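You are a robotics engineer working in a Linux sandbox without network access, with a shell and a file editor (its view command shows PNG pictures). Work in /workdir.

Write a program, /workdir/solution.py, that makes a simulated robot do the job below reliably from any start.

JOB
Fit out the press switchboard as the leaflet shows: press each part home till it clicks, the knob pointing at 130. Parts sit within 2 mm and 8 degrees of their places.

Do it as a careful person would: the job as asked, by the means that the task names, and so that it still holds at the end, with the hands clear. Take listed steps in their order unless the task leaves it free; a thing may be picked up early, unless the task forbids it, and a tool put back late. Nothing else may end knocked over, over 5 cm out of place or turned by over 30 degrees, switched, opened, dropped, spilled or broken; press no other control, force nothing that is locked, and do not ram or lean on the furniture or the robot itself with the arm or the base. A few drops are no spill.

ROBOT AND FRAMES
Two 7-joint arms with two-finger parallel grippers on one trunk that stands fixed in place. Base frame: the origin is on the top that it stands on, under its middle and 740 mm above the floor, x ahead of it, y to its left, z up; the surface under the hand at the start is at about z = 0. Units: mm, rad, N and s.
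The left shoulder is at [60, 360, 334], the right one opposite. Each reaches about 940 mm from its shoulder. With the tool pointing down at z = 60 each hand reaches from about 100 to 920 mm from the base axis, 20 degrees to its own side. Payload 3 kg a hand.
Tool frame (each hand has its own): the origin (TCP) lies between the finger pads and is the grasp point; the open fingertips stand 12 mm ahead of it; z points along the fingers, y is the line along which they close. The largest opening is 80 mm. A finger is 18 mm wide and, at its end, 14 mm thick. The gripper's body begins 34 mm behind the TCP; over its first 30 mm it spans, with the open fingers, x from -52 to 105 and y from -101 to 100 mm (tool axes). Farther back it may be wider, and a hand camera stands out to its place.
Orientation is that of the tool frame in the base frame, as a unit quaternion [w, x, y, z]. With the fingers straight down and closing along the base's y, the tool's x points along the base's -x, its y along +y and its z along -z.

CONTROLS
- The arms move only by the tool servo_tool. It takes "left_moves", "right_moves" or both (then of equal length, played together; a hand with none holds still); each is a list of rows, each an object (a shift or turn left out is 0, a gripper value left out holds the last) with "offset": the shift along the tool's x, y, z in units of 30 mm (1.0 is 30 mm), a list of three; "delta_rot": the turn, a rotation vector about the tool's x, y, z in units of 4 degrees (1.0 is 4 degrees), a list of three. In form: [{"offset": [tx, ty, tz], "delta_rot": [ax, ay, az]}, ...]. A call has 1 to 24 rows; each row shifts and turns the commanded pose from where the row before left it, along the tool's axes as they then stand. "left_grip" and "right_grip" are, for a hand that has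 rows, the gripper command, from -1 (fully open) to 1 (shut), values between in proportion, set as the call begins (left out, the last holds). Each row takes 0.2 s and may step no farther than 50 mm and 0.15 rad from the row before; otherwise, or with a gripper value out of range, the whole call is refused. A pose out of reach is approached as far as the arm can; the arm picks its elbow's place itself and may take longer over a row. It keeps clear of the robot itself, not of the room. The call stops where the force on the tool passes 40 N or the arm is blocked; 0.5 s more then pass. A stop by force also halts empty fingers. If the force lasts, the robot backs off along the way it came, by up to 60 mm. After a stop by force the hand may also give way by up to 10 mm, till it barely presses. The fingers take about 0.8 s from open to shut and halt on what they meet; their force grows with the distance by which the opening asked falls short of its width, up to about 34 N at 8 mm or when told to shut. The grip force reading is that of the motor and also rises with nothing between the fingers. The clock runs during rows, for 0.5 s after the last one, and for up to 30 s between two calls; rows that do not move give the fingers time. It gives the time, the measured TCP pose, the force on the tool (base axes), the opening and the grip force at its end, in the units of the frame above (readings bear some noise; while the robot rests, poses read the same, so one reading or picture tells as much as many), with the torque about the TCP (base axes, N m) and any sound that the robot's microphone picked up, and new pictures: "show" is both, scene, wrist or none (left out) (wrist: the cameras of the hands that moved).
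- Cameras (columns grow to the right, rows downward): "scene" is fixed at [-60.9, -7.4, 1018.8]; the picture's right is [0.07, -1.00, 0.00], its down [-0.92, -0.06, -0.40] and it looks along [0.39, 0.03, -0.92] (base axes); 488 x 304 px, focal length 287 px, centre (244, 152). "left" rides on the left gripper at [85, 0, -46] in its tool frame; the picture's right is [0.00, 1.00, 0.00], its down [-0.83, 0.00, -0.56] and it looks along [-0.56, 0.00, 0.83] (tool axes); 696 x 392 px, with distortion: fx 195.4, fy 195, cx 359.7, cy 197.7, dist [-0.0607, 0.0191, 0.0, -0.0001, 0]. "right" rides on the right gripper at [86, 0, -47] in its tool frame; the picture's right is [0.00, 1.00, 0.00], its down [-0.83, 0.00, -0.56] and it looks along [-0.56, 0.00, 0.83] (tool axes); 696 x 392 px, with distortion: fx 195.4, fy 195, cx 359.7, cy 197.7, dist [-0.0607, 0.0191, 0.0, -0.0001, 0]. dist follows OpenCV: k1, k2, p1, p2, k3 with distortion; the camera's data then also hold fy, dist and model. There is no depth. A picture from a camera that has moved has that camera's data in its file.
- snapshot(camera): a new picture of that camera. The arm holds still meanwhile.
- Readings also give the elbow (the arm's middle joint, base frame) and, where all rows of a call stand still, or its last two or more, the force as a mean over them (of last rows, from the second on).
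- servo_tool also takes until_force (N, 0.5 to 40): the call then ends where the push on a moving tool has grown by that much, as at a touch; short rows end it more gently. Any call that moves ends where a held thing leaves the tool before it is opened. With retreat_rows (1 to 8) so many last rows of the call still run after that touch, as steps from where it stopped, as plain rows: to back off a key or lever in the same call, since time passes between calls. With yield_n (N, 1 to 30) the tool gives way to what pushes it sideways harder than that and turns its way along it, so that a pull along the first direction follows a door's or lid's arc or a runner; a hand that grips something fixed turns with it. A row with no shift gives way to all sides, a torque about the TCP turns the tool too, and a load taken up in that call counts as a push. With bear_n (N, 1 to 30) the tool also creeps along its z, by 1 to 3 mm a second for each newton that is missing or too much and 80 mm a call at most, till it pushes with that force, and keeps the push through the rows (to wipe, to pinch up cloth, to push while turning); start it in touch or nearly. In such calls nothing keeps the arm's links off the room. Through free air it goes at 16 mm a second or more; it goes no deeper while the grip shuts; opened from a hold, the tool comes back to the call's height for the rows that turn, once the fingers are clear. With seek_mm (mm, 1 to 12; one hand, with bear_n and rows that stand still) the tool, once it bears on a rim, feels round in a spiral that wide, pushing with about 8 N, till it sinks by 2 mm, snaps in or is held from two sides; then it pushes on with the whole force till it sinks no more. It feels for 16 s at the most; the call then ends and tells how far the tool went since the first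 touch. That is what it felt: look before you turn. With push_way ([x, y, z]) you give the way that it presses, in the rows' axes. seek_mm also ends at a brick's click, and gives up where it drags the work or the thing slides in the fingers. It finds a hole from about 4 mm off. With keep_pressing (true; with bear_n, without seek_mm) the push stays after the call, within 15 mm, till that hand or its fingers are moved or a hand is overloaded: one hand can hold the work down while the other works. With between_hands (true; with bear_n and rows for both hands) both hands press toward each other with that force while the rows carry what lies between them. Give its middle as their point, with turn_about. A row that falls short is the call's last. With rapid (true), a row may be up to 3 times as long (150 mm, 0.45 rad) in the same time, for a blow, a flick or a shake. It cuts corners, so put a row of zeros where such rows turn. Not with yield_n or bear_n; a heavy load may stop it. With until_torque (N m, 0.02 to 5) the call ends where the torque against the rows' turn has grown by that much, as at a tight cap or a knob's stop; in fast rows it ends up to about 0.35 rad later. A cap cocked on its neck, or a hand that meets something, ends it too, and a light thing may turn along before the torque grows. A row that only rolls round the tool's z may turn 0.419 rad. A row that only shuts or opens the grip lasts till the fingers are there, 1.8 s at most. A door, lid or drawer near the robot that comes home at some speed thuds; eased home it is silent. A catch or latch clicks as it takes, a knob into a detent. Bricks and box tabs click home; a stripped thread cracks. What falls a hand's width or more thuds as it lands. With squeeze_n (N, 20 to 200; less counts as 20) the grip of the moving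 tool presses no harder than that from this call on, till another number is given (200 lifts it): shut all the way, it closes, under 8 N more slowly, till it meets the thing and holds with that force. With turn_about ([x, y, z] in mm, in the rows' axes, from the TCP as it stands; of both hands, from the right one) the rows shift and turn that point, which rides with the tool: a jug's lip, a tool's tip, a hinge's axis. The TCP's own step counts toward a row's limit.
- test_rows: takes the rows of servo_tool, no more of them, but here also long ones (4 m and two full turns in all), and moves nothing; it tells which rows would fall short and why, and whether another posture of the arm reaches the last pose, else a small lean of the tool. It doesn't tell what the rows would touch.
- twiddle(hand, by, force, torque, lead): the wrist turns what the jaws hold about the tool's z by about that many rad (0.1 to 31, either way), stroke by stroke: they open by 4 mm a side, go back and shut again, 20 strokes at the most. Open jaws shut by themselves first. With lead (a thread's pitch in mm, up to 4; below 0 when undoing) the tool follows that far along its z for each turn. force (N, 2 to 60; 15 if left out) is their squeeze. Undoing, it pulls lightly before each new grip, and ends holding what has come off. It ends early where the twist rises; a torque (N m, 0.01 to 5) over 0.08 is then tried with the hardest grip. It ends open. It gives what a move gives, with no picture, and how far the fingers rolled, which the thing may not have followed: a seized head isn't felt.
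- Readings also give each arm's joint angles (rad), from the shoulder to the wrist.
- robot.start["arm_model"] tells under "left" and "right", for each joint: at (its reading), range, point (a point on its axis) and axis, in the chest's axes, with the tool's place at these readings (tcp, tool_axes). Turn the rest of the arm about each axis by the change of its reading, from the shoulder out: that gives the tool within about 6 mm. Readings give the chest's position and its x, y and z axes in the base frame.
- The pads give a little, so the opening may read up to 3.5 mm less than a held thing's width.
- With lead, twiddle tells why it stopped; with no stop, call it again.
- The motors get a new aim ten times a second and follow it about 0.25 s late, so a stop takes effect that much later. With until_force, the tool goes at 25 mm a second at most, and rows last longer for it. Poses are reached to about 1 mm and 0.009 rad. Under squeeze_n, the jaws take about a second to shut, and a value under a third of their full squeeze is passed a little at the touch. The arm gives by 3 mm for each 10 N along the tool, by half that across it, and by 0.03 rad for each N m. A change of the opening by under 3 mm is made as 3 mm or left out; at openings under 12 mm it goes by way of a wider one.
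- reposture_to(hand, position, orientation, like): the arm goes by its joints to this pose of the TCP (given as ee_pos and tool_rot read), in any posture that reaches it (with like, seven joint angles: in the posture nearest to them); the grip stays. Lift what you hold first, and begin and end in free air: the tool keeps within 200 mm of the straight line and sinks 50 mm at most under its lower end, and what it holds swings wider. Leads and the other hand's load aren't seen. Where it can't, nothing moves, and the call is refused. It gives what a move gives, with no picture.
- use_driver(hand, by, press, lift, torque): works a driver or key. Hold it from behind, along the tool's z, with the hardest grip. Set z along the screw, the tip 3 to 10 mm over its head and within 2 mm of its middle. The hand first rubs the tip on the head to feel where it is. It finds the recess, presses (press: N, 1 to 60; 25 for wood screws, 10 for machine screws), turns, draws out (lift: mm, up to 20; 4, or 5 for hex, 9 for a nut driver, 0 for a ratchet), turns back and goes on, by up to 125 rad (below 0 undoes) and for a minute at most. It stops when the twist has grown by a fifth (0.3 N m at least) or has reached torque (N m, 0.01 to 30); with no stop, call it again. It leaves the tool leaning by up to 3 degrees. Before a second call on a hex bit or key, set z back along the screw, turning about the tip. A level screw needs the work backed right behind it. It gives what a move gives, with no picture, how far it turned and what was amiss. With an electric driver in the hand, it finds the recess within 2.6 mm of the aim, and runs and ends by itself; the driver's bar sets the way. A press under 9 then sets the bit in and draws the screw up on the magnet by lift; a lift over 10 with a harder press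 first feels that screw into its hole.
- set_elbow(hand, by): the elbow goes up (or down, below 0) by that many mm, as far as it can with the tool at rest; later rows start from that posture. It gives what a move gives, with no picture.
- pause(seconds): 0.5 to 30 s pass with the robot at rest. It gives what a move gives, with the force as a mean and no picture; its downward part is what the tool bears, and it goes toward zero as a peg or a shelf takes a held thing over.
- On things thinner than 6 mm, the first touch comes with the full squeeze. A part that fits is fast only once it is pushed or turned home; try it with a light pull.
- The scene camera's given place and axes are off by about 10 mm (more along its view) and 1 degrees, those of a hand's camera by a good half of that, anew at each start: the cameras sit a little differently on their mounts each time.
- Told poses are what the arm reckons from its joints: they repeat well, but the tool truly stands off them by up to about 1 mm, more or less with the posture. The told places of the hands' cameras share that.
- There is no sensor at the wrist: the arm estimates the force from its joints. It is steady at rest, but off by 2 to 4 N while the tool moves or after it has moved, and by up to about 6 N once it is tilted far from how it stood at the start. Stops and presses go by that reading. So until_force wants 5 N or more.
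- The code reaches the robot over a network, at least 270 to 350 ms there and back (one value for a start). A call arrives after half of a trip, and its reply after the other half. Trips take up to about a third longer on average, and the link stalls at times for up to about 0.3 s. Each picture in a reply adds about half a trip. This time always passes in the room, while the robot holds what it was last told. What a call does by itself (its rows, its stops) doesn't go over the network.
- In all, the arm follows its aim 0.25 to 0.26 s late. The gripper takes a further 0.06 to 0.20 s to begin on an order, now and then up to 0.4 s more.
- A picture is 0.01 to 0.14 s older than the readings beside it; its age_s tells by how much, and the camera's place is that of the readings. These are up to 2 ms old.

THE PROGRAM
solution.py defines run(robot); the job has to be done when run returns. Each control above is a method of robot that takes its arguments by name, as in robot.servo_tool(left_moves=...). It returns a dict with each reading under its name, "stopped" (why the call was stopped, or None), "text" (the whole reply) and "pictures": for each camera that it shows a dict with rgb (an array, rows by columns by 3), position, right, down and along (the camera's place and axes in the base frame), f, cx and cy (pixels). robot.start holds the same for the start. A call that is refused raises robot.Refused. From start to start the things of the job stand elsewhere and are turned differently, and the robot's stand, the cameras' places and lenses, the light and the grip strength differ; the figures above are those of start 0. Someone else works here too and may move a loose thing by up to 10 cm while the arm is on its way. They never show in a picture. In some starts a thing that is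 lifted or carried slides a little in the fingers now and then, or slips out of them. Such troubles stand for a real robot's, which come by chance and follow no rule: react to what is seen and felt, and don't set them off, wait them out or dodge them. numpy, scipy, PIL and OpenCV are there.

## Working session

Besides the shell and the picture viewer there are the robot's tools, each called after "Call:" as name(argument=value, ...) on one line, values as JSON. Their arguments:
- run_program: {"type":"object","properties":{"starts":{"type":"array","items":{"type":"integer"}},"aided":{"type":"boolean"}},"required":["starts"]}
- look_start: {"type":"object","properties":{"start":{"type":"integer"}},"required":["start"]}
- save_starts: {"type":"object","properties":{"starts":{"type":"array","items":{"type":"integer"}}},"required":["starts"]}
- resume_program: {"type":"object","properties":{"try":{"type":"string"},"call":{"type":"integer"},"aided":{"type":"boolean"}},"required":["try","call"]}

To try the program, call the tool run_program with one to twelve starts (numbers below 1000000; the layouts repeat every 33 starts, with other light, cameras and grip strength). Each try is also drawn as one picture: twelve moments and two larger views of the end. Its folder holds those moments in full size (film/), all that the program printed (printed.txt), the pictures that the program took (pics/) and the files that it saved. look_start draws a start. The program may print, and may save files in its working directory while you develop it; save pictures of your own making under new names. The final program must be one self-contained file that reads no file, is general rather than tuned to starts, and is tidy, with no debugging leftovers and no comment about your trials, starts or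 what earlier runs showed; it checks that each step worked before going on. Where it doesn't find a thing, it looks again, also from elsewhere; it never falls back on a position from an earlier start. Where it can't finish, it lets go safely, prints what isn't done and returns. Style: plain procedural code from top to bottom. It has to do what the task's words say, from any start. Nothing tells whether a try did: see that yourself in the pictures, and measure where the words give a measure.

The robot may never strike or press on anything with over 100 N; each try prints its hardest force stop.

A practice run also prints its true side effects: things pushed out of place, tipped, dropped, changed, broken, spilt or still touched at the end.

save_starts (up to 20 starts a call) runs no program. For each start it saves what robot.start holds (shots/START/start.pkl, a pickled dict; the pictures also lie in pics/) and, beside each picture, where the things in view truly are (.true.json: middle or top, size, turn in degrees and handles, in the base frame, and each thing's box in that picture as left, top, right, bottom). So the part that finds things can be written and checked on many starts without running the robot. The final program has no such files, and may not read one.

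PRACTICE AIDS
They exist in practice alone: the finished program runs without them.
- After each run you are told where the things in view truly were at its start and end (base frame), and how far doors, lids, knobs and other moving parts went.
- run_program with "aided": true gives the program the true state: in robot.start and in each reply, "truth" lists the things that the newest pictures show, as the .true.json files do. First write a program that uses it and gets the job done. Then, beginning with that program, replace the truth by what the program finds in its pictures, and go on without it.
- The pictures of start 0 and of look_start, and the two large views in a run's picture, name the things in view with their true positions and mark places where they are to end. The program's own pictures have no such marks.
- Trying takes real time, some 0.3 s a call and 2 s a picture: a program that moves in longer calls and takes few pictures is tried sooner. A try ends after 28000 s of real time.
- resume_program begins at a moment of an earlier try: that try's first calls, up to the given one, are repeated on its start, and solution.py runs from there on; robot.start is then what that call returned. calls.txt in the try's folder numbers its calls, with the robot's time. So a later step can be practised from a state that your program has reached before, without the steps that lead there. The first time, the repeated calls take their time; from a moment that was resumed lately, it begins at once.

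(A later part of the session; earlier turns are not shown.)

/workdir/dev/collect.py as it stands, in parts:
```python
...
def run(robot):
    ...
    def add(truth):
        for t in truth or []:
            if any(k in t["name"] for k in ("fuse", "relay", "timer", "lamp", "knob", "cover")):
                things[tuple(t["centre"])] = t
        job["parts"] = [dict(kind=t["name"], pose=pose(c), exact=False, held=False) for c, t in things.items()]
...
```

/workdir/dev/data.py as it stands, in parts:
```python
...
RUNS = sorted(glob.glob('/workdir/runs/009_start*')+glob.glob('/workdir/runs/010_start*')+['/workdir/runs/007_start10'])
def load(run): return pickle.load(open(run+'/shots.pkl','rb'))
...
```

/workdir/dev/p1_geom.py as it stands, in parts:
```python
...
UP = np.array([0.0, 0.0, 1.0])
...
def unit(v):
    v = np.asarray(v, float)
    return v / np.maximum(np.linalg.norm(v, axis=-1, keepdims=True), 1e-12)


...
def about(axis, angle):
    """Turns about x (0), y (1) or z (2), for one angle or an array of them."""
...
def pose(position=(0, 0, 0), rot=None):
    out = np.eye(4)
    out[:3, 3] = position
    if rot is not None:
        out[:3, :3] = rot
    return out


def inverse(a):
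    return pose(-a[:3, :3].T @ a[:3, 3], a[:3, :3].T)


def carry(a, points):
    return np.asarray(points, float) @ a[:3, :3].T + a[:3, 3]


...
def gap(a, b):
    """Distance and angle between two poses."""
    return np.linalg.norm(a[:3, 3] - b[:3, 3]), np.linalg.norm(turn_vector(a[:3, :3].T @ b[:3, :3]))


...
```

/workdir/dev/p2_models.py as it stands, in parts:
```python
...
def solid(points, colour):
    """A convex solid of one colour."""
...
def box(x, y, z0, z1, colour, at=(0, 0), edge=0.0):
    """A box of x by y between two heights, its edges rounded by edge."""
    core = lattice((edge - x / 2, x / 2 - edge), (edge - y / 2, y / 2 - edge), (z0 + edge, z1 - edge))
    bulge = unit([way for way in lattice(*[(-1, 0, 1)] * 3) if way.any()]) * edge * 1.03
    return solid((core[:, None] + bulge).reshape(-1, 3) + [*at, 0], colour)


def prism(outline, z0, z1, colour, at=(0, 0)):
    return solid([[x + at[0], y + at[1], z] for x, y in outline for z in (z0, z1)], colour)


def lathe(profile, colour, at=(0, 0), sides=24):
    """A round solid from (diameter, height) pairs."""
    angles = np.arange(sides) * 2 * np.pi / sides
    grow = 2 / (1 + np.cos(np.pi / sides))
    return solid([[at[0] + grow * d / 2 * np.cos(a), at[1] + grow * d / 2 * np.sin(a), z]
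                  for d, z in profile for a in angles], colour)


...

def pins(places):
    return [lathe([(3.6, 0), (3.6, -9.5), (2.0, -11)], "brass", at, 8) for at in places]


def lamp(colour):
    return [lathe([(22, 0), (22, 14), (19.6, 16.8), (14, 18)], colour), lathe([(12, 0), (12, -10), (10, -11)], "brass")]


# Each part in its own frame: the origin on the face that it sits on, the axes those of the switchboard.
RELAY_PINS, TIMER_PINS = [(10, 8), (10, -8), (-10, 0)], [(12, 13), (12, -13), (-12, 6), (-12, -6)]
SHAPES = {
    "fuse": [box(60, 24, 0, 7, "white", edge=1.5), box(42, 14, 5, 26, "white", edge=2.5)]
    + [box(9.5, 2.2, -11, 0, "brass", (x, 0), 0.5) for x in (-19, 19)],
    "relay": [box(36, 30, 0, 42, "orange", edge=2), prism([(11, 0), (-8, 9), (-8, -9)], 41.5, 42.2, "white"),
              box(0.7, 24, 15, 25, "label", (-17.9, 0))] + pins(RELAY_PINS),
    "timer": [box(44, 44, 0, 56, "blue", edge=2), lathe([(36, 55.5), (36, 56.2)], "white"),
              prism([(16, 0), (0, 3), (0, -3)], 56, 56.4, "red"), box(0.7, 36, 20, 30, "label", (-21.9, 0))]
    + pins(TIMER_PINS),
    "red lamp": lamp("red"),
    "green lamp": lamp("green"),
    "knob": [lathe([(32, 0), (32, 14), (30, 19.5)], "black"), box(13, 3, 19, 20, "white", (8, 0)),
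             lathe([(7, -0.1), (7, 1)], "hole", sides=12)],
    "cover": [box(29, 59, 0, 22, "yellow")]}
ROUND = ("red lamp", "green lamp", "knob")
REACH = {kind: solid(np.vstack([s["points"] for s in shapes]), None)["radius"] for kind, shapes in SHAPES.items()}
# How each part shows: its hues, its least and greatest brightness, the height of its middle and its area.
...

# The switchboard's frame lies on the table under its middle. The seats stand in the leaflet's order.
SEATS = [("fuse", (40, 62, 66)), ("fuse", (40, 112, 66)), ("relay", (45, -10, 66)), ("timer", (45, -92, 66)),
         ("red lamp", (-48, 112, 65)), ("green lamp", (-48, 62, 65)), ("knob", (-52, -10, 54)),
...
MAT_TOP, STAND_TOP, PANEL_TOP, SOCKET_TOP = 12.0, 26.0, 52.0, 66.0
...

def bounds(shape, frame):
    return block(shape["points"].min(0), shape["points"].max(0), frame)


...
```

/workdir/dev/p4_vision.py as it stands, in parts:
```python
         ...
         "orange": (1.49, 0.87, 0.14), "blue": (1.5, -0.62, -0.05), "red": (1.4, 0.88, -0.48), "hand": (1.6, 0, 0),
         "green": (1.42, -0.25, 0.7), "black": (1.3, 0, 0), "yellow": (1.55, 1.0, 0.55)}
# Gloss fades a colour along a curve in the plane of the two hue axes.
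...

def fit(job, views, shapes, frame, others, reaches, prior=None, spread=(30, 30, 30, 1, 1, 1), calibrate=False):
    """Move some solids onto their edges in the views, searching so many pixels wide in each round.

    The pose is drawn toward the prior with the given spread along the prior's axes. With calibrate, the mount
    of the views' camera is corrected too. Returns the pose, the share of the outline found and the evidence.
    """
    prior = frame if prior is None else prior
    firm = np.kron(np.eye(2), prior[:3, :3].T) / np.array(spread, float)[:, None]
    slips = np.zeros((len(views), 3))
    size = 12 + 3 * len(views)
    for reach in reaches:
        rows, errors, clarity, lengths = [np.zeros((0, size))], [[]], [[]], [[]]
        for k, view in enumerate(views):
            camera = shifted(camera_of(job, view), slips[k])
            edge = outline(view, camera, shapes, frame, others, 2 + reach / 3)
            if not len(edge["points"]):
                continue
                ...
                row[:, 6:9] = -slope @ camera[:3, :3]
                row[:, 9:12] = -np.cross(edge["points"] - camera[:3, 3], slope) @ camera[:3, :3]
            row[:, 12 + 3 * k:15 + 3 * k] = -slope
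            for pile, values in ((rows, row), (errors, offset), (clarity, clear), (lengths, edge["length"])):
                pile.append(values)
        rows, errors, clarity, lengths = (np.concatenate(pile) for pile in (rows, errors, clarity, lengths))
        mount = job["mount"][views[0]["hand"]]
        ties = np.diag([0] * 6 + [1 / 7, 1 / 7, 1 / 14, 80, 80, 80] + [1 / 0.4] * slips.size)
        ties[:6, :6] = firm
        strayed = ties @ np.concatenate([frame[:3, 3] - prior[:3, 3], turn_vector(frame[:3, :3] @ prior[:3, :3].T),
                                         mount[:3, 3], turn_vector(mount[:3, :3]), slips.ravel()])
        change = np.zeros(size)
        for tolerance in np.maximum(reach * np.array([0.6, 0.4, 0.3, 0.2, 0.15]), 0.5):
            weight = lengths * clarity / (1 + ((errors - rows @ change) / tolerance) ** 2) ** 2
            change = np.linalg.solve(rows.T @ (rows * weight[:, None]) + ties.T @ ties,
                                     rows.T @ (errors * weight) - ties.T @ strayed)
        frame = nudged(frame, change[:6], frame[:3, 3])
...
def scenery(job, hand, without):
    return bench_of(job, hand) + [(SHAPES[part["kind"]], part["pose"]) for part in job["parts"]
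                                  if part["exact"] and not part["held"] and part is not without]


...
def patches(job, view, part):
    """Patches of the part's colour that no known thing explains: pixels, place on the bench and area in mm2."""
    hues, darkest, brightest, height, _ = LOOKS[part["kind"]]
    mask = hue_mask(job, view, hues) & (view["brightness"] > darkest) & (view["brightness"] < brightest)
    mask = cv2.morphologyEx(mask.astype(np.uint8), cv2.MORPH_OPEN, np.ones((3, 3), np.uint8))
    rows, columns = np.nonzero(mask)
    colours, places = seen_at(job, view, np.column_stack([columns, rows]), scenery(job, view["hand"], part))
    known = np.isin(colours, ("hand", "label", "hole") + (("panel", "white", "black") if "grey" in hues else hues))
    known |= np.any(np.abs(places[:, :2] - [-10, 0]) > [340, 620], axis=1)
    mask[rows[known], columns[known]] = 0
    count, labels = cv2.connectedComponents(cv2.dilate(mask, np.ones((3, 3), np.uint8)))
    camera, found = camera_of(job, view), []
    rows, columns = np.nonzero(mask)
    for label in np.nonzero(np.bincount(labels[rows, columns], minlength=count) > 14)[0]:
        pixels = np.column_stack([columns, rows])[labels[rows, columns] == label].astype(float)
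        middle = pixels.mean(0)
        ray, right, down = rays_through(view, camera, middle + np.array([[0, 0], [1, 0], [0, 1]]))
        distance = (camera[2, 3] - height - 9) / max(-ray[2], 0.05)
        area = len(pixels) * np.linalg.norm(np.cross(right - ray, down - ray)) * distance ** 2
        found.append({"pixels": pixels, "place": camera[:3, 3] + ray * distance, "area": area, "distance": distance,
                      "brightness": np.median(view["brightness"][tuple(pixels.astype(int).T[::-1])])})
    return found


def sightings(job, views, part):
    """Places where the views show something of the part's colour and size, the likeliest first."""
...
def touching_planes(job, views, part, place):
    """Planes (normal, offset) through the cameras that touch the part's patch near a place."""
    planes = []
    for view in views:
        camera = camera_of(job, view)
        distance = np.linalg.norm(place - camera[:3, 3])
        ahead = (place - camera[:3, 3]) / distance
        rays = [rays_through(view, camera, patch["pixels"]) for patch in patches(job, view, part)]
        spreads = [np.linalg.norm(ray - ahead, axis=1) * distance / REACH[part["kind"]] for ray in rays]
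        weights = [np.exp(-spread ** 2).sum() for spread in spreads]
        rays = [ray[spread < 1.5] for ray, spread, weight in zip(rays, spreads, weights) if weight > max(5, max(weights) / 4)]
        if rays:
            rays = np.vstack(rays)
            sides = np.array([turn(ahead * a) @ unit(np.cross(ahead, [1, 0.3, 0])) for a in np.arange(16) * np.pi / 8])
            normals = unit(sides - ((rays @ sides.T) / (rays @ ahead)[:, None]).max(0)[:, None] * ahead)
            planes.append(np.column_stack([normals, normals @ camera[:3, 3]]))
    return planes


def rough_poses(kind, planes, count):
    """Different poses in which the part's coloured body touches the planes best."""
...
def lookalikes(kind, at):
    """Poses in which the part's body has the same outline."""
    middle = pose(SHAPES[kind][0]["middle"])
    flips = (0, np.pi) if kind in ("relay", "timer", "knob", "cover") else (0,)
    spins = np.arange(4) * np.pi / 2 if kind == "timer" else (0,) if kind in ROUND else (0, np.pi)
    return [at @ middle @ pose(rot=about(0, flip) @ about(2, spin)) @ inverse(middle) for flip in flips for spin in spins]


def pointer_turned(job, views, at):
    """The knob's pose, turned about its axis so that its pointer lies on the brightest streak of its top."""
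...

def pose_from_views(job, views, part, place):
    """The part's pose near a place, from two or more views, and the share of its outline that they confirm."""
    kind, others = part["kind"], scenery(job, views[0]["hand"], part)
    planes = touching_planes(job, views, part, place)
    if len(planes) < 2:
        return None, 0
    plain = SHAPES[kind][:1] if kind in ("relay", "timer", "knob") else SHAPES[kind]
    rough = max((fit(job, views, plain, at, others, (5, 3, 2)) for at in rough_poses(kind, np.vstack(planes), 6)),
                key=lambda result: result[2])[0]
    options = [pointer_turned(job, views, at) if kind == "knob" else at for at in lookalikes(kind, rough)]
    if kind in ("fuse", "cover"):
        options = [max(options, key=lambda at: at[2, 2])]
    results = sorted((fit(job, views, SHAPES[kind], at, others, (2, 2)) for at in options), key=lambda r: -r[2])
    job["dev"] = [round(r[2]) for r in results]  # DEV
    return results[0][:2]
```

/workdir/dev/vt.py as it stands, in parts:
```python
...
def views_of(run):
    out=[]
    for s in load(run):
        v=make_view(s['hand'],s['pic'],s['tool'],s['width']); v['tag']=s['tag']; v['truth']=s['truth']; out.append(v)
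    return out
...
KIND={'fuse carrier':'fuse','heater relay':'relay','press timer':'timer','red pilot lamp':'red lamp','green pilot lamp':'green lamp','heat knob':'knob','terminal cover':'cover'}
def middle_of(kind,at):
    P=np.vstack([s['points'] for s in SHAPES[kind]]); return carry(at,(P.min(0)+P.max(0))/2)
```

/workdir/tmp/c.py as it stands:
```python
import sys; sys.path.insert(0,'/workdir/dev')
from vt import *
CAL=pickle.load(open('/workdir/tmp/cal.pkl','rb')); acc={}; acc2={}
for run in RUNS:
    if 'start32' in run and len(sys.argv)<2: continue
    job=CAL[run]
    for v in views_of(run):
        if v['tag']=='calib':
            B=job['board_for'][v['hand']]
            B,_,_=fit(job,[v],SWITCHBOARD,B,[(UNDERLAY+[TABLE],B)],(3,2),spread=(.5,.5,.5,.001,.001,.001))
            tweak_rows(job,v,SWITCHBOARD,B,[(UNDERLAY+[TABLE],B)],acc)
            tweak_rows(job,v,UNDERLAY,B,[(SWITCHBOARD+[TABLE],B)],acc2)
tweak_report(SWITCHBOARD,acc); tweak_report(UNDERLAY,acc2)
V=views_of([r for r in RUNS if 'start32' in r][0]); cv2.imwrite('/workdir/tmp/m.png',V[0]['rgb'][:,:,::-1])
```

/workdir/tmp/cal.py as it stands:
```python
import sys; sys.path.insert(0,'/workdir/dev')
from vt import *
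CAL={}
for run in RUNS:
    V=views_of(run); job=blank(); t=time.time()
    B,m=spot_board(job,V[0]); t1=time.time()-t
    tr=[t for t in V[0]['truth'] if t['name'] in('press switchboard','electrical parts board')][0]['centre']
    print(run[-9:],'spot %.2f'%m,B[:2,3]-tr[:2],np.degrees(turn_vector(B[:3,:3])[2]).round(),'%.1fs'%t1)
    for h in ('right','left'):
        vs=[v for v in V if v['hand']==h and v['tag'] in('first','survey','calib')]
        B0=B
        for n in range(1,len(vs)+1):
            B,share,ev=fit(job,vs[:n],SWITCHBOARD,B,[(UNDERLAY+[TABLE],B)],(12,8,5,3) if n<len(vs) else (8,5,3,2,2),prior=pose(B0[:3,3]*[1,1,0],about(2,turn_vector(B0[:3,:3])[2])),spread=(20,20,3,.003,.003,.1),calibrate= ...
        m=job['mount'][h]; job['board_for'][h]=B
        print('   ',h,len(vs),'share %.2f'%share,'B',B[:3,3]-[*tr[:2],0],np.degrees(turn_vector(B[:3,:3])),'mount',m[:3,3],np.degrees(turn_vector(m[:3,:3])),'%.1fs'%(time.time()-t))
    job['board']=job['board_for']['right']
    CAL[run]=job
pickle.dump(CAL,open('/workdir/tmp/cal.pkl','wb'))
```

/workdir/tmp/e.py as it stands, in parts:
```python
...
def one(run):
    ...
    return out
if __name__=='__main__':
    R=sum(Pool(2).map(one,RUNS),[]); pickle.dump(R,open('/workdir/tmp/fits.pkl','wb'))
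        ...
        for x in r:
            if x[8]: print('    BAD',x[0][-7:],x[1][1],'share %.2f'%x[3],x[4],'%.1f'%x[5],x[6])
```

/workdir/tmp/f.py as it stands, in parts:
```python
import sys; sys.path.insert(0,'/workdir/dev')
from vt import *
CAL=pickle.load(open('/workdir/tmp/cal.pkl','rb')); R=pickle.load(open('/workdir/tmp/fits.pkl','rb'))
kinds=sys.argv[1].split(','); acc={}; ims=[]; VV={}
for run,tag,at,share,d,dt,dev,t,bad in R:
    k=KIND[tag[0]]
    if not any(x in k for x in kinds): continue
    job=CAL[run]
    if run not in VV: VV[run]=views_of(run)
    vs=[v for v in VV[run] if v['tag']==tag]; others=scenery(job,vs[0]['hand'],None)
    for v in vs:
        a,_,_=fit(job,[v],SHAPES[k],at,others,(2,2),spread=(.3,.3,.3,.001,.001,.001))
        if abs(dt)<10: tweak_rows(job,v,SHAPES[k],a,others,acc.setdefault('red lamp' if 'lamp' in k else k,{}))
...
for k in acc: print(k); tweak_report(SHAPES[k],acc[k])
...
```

View /workdir/tmp/m.png

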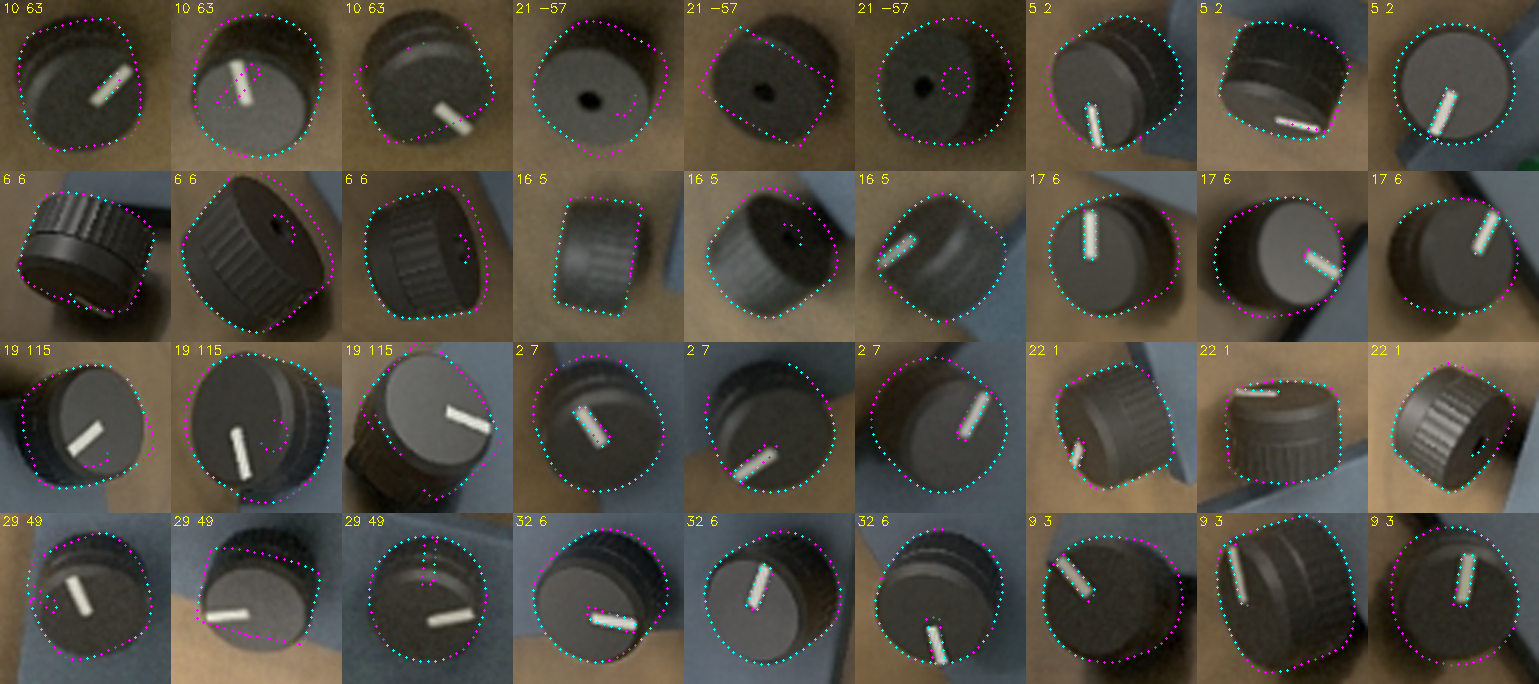

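```bash
cd /workdir && python3 - <<'E'
p='dev/p2_models.py'; s=open(p).read()
a=s.index("def pins(places)"); b=s.index("ROUND = ")
s=s[:a]+'''def pins(places):
    return [lathe([(3.6, 0), (3.6, -10), (2.4, -11)], "brass", at, 8) for at in places]


def lamp(colour):
    return [lathe([(22, 0), (20.3, 13.5), (18, 16.5), (13, 18)], colour), lathe([(12.2, 0), (12.2, -9.5), (10, -11)], "brass")]


# Each part in its own frame: the origin on the face that it sits on, the axes those of the switchboard.
RELAY_PINS, TIMER_PINS = [(10, 8), (10, -8), (-10, 0)], [(12, 13), (12, -13), (-12, 6), (-12, -6)]
SHAPES = {
    "fuse": [box(60, 24, 0, 7.7, "white", edge=1.5), box(44, 14.4, 5, 26, "white", edge=2.5)]
    + [box(9.6, 2.2, -11, 0, "brass", (x, 0), 0.6) for x in (-19, 19)],
    "relay": [box(36, 30, 0, 42, "orange", edge=2), prism([(10.5, 0), (-8.5, 9), (-8.5, -9)], 41.5, 42.4, "white"),
              box(0.7, 24, 15, 27, "label", (-17.9, 0))] + pins(RELAY_PINS),
    "timer": [box(44, 44, 0, 56, "blue", edge=2), lathe([(34, 55.5), (34, 56.3)], "white"),
              prism([(15.7, 0), (-0.8, 2.9), (-0.8, -2.9)], 56, 56.5, "red"), box(0.7, 36, 22, 34, "label", (-21.9, 0))]
    + pins(TIMER_PINS),
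    "red lamp": lamp("red"),
    "green lamp": lamp("green"),
    "knob": [lathe([(32, 0.2), (32, 12), (30, 18.5), (28, 19.7)], "black"), lathe([(27.5, 19), (27.5, 20)], "face"),
             lathe([(31, 0), (31, 1)], "face"), box(12.3, 2.7, 19, 20.3, "white", (8.3, 0)),
             lathe([(6.6, -0.1), (6.6, 1)], "hole", sides=12)],
    "cover": [box(29, 59, 0, 22, "yellow", edge=0.6)]}
'''+s[b:]
s=s.replace('''
# The switchboard's frame''','''# The directions, in a part's own frame, that point down when it lies on a flat top.
SIDES = [(1, 0, 0), (-1, 0, 0), (0, 1, 0), (0, -1, 0)]
RESTS = {"fuse": [(0, 0.961, 0.276), (0, -0.961, 0.276), (0, 0, 1)], "relay": SIDES + [(0, 0, 1)],
         "timer": SIDES + [(0, 0, 1), (0, 0, -1)], "red lamp": [(0.998, 0, 0.07), (0, 0, 1)],
         "green lamp": [(0.998, 0, 0.07), (0, 0, 1)], "knob": [(1, 0, 0), (0, 0, 1), (0, 0, -1)],
         "cover": SIDES + [(0, 0, 1), (0, 0, -1)]}

# The switchboard's frame''')
s=s.replace('''REACH = {kind: solid(np.vstack([s["points"] for s in shapes]), None)["radius"] for kind, shapes in SHAPES.items()}''','''HULLS = {kind: solid(np.vstack([shape["points"] for shape in shapes]), None) for kind, shapes in SHAPES.items()}''')
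s=s.replace('''def bounds(''','''def middle_of(kind, at):
    return carry(at, HULLS[kind]["middle"])


def rest_ways(kind, down):
    """The part's resting directions; those of a round part turned toward a given one."""
    spin = about(2, np.arctan2(down[1], down[0]) if kind in ROUND else 0.0)
    return unit(RESTS[kind]) @ spin.T


def ground_under(board, place):
    on_mat = np.all(np.abs(carry(inverse(board), place)[:2]) < [140, 380])
    return carry(board, carry(inverse(board), place) * [1, 1, 0] + [0, 0, MAT_TOP * on_mat])[2]


def laid(kind, rot, down, place, ground):
    """The pose nearest to rot in which a direction of the part points down, its middle over a place on the ground."""
    rot = Rotation.align_vectors([-UP], [rot @ down])[0].as_matrix() @ rot
    origin = place - rot @ HULLS[kind]["middle"]
    return pose([origin[0], origin[1], ground + (HULLS[kind]["points"] @ down).max()], rot)


def bounds(''')
open(p,'w').write(s)
p='dev/p4_vision.py'; s=open(p).read()
s=s.replace('REACH[part["kind"]]','HULLS[part["kind"]]["radius"]').replace('"black": (1.3, 0, 0)','"black": (1.25, 0, 0), "face": (1.42, 0, 0)')
s=s.replace('''("panel", "white", "black")''','''("panel", "white", "black", "face")''')
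a=s.index("def pose_from_views")
s=s[:a]+'''def resting_poses(board, kind, at):
    """The poses in which the part could lie flat where it is, the most alike first."""
    ways, middle = rest_ways(kind, -at[2, :3]), middle_of(kind, at)
    return [laid(kind, at[:3, :3], way, middle, ground_under(board, middle)) for way in ways[np.argsort(ways @ at[2, :3])]]


def settled_fit(job, views, part, at, reaches):
    """A fit of the whole part, held flat on the ground unless the edges show that it leans."""
    kind, others = part["kind"], scenery(job, views[0]["hand"], part)
    free = fit(job, views, SHAPES[kind], at, others, reaches)
    flat = resting_poses(job["board_for"][views[0]["hand"]], kind, free[0])[0]
    if gap(flat, free[0])[1] > 0.2 or abs(middle_of(kind, flat)[2] - middle_of(kind, free[0])[2]) > 3:
        return free
    flat = fit(job, views, SHAPES[kind], flat, others, (2, 2), np.diag([30, 30, 0.3, 0.004, 0.004, 1]))
    return (*flat[:2], max(flat[2], free[2]) + 8) if flat[1] > free[1] - 0.04 else free


def pose_from_views(job, views, part, place):
    """The part's pose near a place, from two or more views, and the share of its outline that they confirm."""
    kind, others = part["kind"], scenery(job, views[0]["hand"], part)
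    planes = touching_planes(job, views, part, place)
    if len(planes) < 2:
        return None, 0
    starts = rough_poses(kind, np.vstack(planes), 6)
    if kind in ROUND:
        starts += resting_poses(job["board"], kind, starts[0])
    plain = SHAPES[kind][:{"relay": 1, "timer": 1, "knob": 3}.get(kind)]
    rough = sorted((fit(job, views, plain, at, others, (5, 3, 2)) for at in starts), key=lambda result: -result[2])
    options = [at for result in rough[:5 if kind == "knob" else 1] for at in lookalikes(kind, result[0])]
    if kind == "knob":
        options = [pointer_turned(job, views, at) for at in options]
    if kind in ("fuse", "cover"):
        options = [max(options, key=lambda at: at[2, 2])]
    results = sorted((settled_fit(job, views, part, at, (2, 2)) for at in options), key=lambda result: -result[2])
    job["dev"] = [round(r[2]) for r in results if r is results[0] or gap(r[0], results[0][0])[1] > 0.4]  # DEV
    return results[0][:2]
'''
s=s.replace('''def fit(job, views, shapes, frame, others, reaches, prior=None, spread=(30, 30, 30, 1, 1, 1), calibrate=False):''','''def fit(job, views, shapes, frame, others, reaches, spread=np.diag([30, 30, 30, 1, 1, 1]), prior=None, calibrate=False):''')
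s=s.replace('''    The pose is drawn toward the prior with the given spread along the prior's axes. With calibrate, the mount
    of the views' camera is corrected too. Returns the pose, the share of the outline found and the evidence.''','''    The pose is drawn toward the prior; the columns of spread are the shifts and turns by which it may be off.
    With calibrate, the camera's mount is corrected too. Returns the pose, the share of the outline that
    was found and the evidence for the fit.''')
s=s.replace('''    firm = np.kron(np.eye(2), prior[:3, :3].T) / np.array(spread, float)[:, None]\n''','').replace("ties[:6, :6] = firm","ties[:6, :6] = np.linalg.inv(spread)")
open(p,'w').write(s)
s=open('dev/vt.py').read(); a=s.index("def middle_of"); open('dev/vt.py','w').write(s[:a])
E
sed -i 's/spread=(\([^)]*\))/spread=np.diag([\1])/' tmp/cal.py tmp/c.py tmp/f.py; sed -i 's/x\[1\]\[1\],/np.array(x[1][1]),/' tmp/e.py
export OMP_NUM_THREADS=1 OPENBLAS_NUM_THREADS=1; time python3 tmp/e.py;  python3 tmp/f.py fuse,lamp,cover,relay,timer | cut -c1-75; python3 tmp/f.py knob 28 3 9 | cut -c1-75
```

```text
fuse carrier 23 bad 0 share [0.48 0.57 0.68] d rms [0.66 0.56 0.61] tilt rms 0.42 t 0.6 margins []
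heater relay 10 bad 0 share [0.29 0.4  0.51] d rms [0.79 0.82 0.85] tilt rms 0.38 t 0.4 margins [27, 42, 46, 56, 57, 65, 81, 81, 84, 96]
press timer 12 bad 1 share [0.39 0.43 0.48] d rms [0.88 0.84 0.62] tilt rms 0.32 t 0.6 margins [34, 58, 68, 68, 75, 75, 78, 84, 89, 124, 125]
    BAD _start9 [425. 290.  49.] share 0.57 [ 0.59  0.1  -2.77] 0.2 [410, 300, 288, 284, 191, 143, 129, 113]
red pilot lamp 12 bad 0 share [0.42 0.51 0.56] d rms [0.96 0.53 0.68] tilt rms 0.61 t 0.3 margins []
green pilot lamp 11 bad 0 share [0.42 0.48 0.57] d rms [0.98 0.57 0.72] tilt rms 0.02 t 0.3 margins []
heat knob 12 bad 0 share [0.32 0.4  0.52] d rms [1.07 0.49 1.15] tilt rms 0.65 t 0.6 margins [3, 7, 17, 27, 28, 38, 55, 63, 67, 71, 73, 98]
terminal cover 11 bad 0 share [0.5  0.57 0.61] d rms [0.85 0.54 0.75] tilt rms 0.04 t 0.4 margins []
fuse
 0 white  n= 3786 at [0.01 0.12] size [59.89 23.88] z [-0.01  7.82]   d [ 0
 1 white  n= 2356 at [-0.   -0.03] size [43.87 14.54] z [ 4.67 25.89]   d [
 2 brass  n= 1023 at [-19.02   0.15] size [9.7  2.36] z [-10.67  -0.09]   d
 3 brass  n= 1028 at [18.98  0.13] size [9.75 2.33] z [-10.65  -0.11]   d [
timer
 0 blue   n= 3642 at [ 0.11 -0.11] size [43.45 44.35] z [ 0.31 55.67]   d [
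 1 white  n=  546 at [ 0.35 -0.93] size [32.81 32.52] z [55.5  56.73]   d [
 2 red    n=  216 at [7.27 0.11] size [16.83  5.62] z [56.   56.42]   d [-0
 3 label  n=  329 at [-21.83   0.15] size [ 0.94 36.89] z [22.04 34.33]   d
 4 brass  n=  265 at [12.15 12.89] size [4.03 3.98] z [-10.4   -0.21]   d [
 5 brass  n=  376 at [ 11.98 -13.33] size [3.82 3.94] z [-10.59  -0.03]   d
 6 brass  n=  224 at [-12.03   6.  ] size [4.24 3.59] z [-10.47  -0.02]   d
 7 brass  n=  271 at [-12.02  -6.16] size [3.96 3.48] z [-10.65  -0.21]   d
red lamp
 0 red    n= 2867 at [ 0.01 -0.  ] size [22.2  21.84] z [ 0.03 17.87]   d [
 1 brass  n= 1402 at [0.07 0.03] size [12.23 12.38] z [-10.85   0.12]   d [
cover
 0 yellow n= 3650 at [ 0.01 -0.01] size [28.69 58.65] z [-0.35 22.31]   d [
relay
 0 orange n= 2487 at [-0.01 -0.29] size [35.81 29.63] z [ 0.29 41.79]   d [
 1 white  n=  174 at [ 0.85 -0.47] size [18.86 17.35] z [41.5  42.74]   d [
 2 label  n=  305 at [-18.06  -0.26] size [ 0.88 23.68] z [14.99 27.01]   d
 3 brass  n=  201 at [10.11  8.  ] size [3.92 3.99] z [-10.86  -0.23]   d [
 4 brass  n=  321 at [10.12 -7.46] size [2.8  3.04] z [-10.74   0.04]   d [
 5 brass  n=  272 at [-10.26   0.67] size [3.26 2.91] z [-10.69  -0.21]   d
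knob
 0 black  n= 1660 at [ 0.03 -0.05] size [31.92 31.92] z [ 0.45 19.79]   d [
 1 face   n= 1103 at [-0.01 -0.05] size [27.05 26.97] z [19.   20.11]   d [
 2 face   n=  246 at [ 0.18 -0.35] size [30.99 30.35] z [0.   1.45]   d [ 0
 3 white  n=  376 at [ 7.79 -0.03] size [11.64  2.56] z [19.41 20.35]   d [
 4 hole   n=   51 at [-0.08 -0.17] size [6.57 6.73] z [0.26 1.07]   d [-0.0
real	0m23.451s
user	0m42.220s
sys	0m1.649s
```

View /workdir/tmp/m.png

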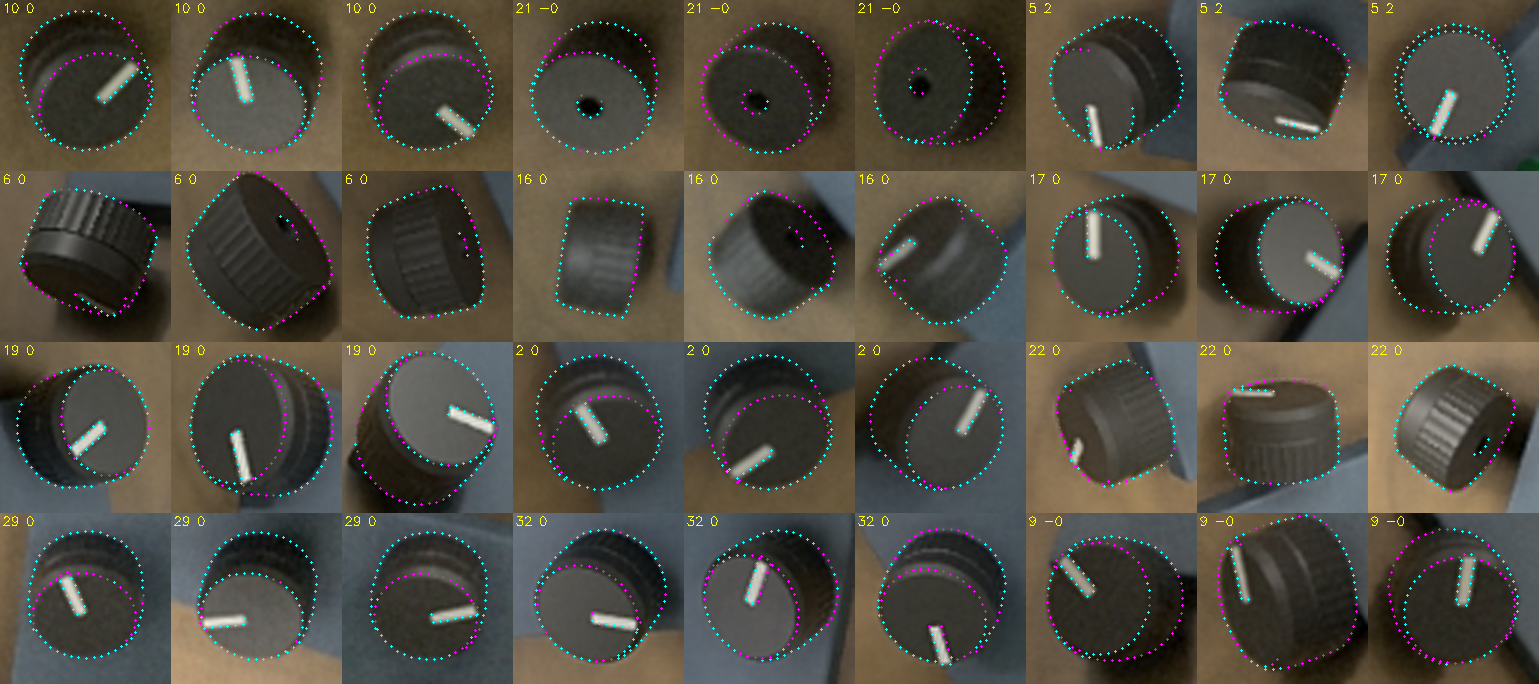

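```bash
cd /workdir && python3 - <<'E'
p='dev/p2_models.py'; s=open(p).read()
s=s.replace('box(60, 24, 0, 7.7, "white", edge=1.5), box(44, 14.4, 5','box(60, 24, 0, 8, "white", edge=1.5), box(44, 14.4, 5').replace('lathe([(34, 55.5), (34, 56.3)], "white")','lathe([(33, 55.5), (33, 56.3)], "white")').replace('box(12.3, 2.7, 19, 20.3, "white", (8.3, 0))','box(11.7, 2.6, 19, 20.3, "white", (7.8, 0))').replace("(27.5, 19), (27.5, 20)","(27, 19), (27, 20)")
open(p,'w').write(s)
p='dev/p4_vision.py'; s=open(p).read()
s=s.replace("free[0])[2]) > 3:","free[0])[2]) > 1.9:").replace("[30, 30, 0.3, 0.004","[30, 30, 0.5, 0.004")
open(p,'w').write(s)
E
cat > tmp/g.py <<'E'
import sys; sys.path.insert(0,'/workdir/dev')
from vt import *
from multiprocessing import Pool
CAL=pickle.load(open('/workdir/tmp/cal.pkl','rb'))
def one(run):
    job=CAL[run]; V=[v for v in views_of(run) if not isinstance(v['tag'],tuple)]; out=run[-7:]; t=time.time()
    tr={}
    for v in V:
        for x in v['truth']:
            if x['name'] in KIND: tr.setdefault(KIND[x['name']],set()).add(tuple(x['centre']))
    for k in SHAPES:
        S=sightings(job,V,dict(kind=k)); out+='\n   %-10s'%k
        for w,p in S[:4]:
            d=min(np.linalg.norm(p[:2]-np.array(c[:2])) for c in tr[k])
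            out+=' %.1f:%s'%(w,'ok%d'%d if d<25 else str(carry(inverse(job['board']),p)[:2].round().astype(int)))
    return out.replace('\n   ',' |').replace('  ','')+' %.1fs'%(time.time()-t)
if __name__=='__main__':
    for o in Pool(2).map(one,RUNS): print(o)
E
export OMP_NUM_THREADS=1 OPENBLAS_NUM_THREADS=1; python3 tmp/g.py
```

```text
start10 |fuse 4.5:ok10 4.2:ok2 0.8:[ 57 240] 0.3:[-246123] |relay3.0:[49 -139] 3.0:[ 54 -52] 1.6:ok8 0.9:ok11 |timer3.0:ok7 |red lamp 1.0:[-68 -34] 0.8:ok11 0.6:[-71 5] 0.4:[-41 -11] |green lamp 4.3:ok3 1.0:[-68 -34] 0.6:[-71 5] 0.4:[-41 -11] |knob 0.5:ok3 0.4:[-140-34] 0.3:[ 96 -12] 0.2:[-243 73] |cover3.1:ok3 2.5s
start21 |fuse 2.4:ok4 2.0:ok6 0.4:[ 12 173] 0.3:[-129 -8] |relay3.0:ok7 2.0:[ 57 -51] 1.8:[36 -119] 1.6:[70 -128] |timer2.3:ok2 |red lamp 1.1:[ 58 212] 1.0:ok7 0.7:[-43 -16] 0.7:[14497] |green lamp 3.6:ok1 1.1:[ 58 212] 0.7:[-43 -16] 0.7:[14497] |knob 0.5:ok1 0.4:[-320370] 0.3:[975] 0.1:[104 318] |cover3.0:ok3 0.1:[14497] 2.8s
_start5 |fuse 1.5:ok3 1.3:ok1 0.7:[276 174] 0.3:[27531] |relay4.8:ok3 3.5:[ 52 -44] 3.1:[45 -128] 1.3:[78 -117] |timer0.8:ok14 0.5:[-132251] |red lamp 2.6:ok7 0.8:[142 101] 0.7:[-65 -34] 0.6:[-69 6] |green lamp 1.3:ok1 0.9:ok3 0.8:[142 101] 0.7:[-65 -34] |knob 1.1:ok3 0.5:[ 96 -15] 0.3:[-129-16] 0.1:[-287370] |cover3.5:ok3 2.6s
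_start6 |fuse 2.0:ok6 1.1:ok6 0.4:[-137 61] 0.3:[-284 -371] |relay2.6:[50 -136] 2.5:[55 18] 2.4:[ 57 -47] 1.2:[44 -101] |timer2.8:ok3 0.6:[6 251] |red lamp 3.9:ok1 1.1:[-50 -18] 0.7:[-70 6] 0.3:[-72 -26] |green lamp 2.4:ok4 1.1:[-50 -18] 0.7:[-70 6] 0.3:[-72 -26] |knob 0.9:[-314-86] 0.8:[95 -7] 0.7:ok1 0.6:[6 200] |cover5.8:ok5 3.1s
start16 |fuse 2.0:ok6 1.4:ok2 0.5:[224 194] 0.4:[ -37 -367] |relay3.5:ok5 3.0:[ 54 -48] 2.7:[42 -123] 1.2:[56 21] |timer4.5:ok13 0.1:[166 312] |red lamp 3.0:ok6 1.0:[161 222] 0.8:[84 -227] 0.5:[-70 -32] |green lamp 2.9:ok6 1.0:[161 222] 0.8:[84 -227] 0.5:[-70 -32] |knob 0.5:[ 96 -16] 0.3:ok1 0.2:[-135264] 0.1:[-129 19] |cover1.6:ok4 0.5:ok11 2.3s
start17 |fuse 3.3:ok4 1.4:ok5 0.3:[-282 -246] 0.2:[27214] |relay5.4:ok5 2.9:[ 61 -77] 2.4:[55 17] 1.9:[ 56 -40] |timer1.3:ok12 |red lamp 1.9:ok5 0.7:[-68 6] 0.7:[70 -214] 0.7:[181 194] |green lamp 2.9:ok7 0.7:[-68 6] 0.7:[70 -214] 0.7:[181 194] |knob 1.1:[ 96 -11] 1.1:[-3113] 0.8:ok3 0.4:[-11 240] |cover4.0:ok3 3.0s
start19 |fuse 1.9:ok0 1.4:ok6 0.5:[-285 -366] 0.2:[ 185 -525] |relay2.6:[ 60 -78] 2.5:[56 18] 1.8:[49 -133] 1.6:[68 -128] |timer1.5:ok12 0.1:ok23 |red lamp 1.4:[30 -196] 1.1:ok2 1.0:[-50 -19] 0.8:[-71 3] |green lamp 2.5:ok3 1.4:[30 -196] 1.0:[-50 -19] 0.8:[-71 3] |knob 1.9:[-310-74] 0.9:ok4 0.5:[-151174] 0.4:[97 -3] |cover4.8:ok3 3.3s
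_start2 |fuse 2.3:ok3 1.4:ok5 0.5:[-129-20] 0.3:[26633] |relay4.7:ok10 3.0:[ 54 -49] 2.8:[49 -138] 1.4:[55 20] |timer0.6:ok5 0.1:[ 86 422] |red lamp 1.5:ok8 0.6:[23 -257] 0.5:[-66 -36] 0.5:[-70 7] |green lamp 2.8:ok7 0.6:[23 -257] 0.5:[-66 -36] 0.5:[-70 7] |knob 0.9:ok3 0.6:[-149191] 0.6:[95 -3] 0.3:[-63 340] |cover1.8:ok4 2.3s
start22 |fuse 2.1:ok2 1.0:ok2 0.6:[8 170] 0.2:[-264 62] |relay3.8:ok12 2.8:[43 -122] 2.7:[ 57 -46] 1.4:[74 -119] |timer6.4:ok8 |red lamp 1.6:ok2 1.2:[-47 -20] 0.7:[144 105] 0.6:[-68 6] |green lamp 2.9:ok13 1.2:[-47 -20] 0.7:[144 105] 0.6:[-68 6] |knob 0.5:ok3 0.2:[ 91 390] 0.2:[ 97 -21] 0.2:[-328374] |cover2.7:ok4 0.1:[144 105] 2.6s
start29 |fuse 2.4:ok5 1.3:ok3 0.4:[250 121] 0.3:[-283 -370] |relay6.3:ok6 2.6:[ 59 -52] 2.5:[55 19] 1.9:[58 -145] |timer1.0:ok2 0.1:[-13 427] |red lamp 1.6:ok7 1.0:[-45-8] 0.9:[87 -228] 0.7:[-66 -33] |green lamp 4.7:ok5 1.0:[-45-8] 0.9:[87 -228] 0.7:[-66 -33] |knob 1.2:[-314-82] 0.9:[96 -4] 0.7:ok4 0.3:[-149184] |cover4.0:ok3 2.9s
start32 |fuse 2.9:ok0 1.3:ok3 0.5:[ 97 164] 0.5:[-1309] |relay3.9:ok5 3.8:[ 59 -42] 1.9:[55 -145] 1.5:[37 -118] |timer1.0:ok13 |red lamp 3.9:ok2 0.9:[14298] 0.8:[-73-1] 0.5:[-63 -38] |green lamp 2.4:ok6 0.9:[14298] 0.8:[-73-1] 0.5:[-63 -38] |knob 0.8:ok3 0.3:[ 97 -25] 0.2:[94 11] 0.1:[-299380] |cover4.3:ok4 0.0:[14298] 2.4s
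_start9 |fuse 3.4:ok3 1.1:ok2 0.7:[-1391] 0.6:[ 88 201] |relay3.0:[59 15] 2.8:[65 -132] 2.6:[ 59 -80] 2.0:ok3 |timer2.5:[ 66 241] 0.6:ok14 0.2:[106 243] |red lamp 1.4:[-61 -22] 1.2:ok2 0.5:[-6313] 0.1:[ -54 -300] |green lamp 2.8:ok6 1.4:[-61 -22] 0.5:[-6313] |knob 1.0:[-314-83] 0.9:ok3 0.8:[-147158] 0.8:[-136 33] |cover4.3:ok3 3.0s
```

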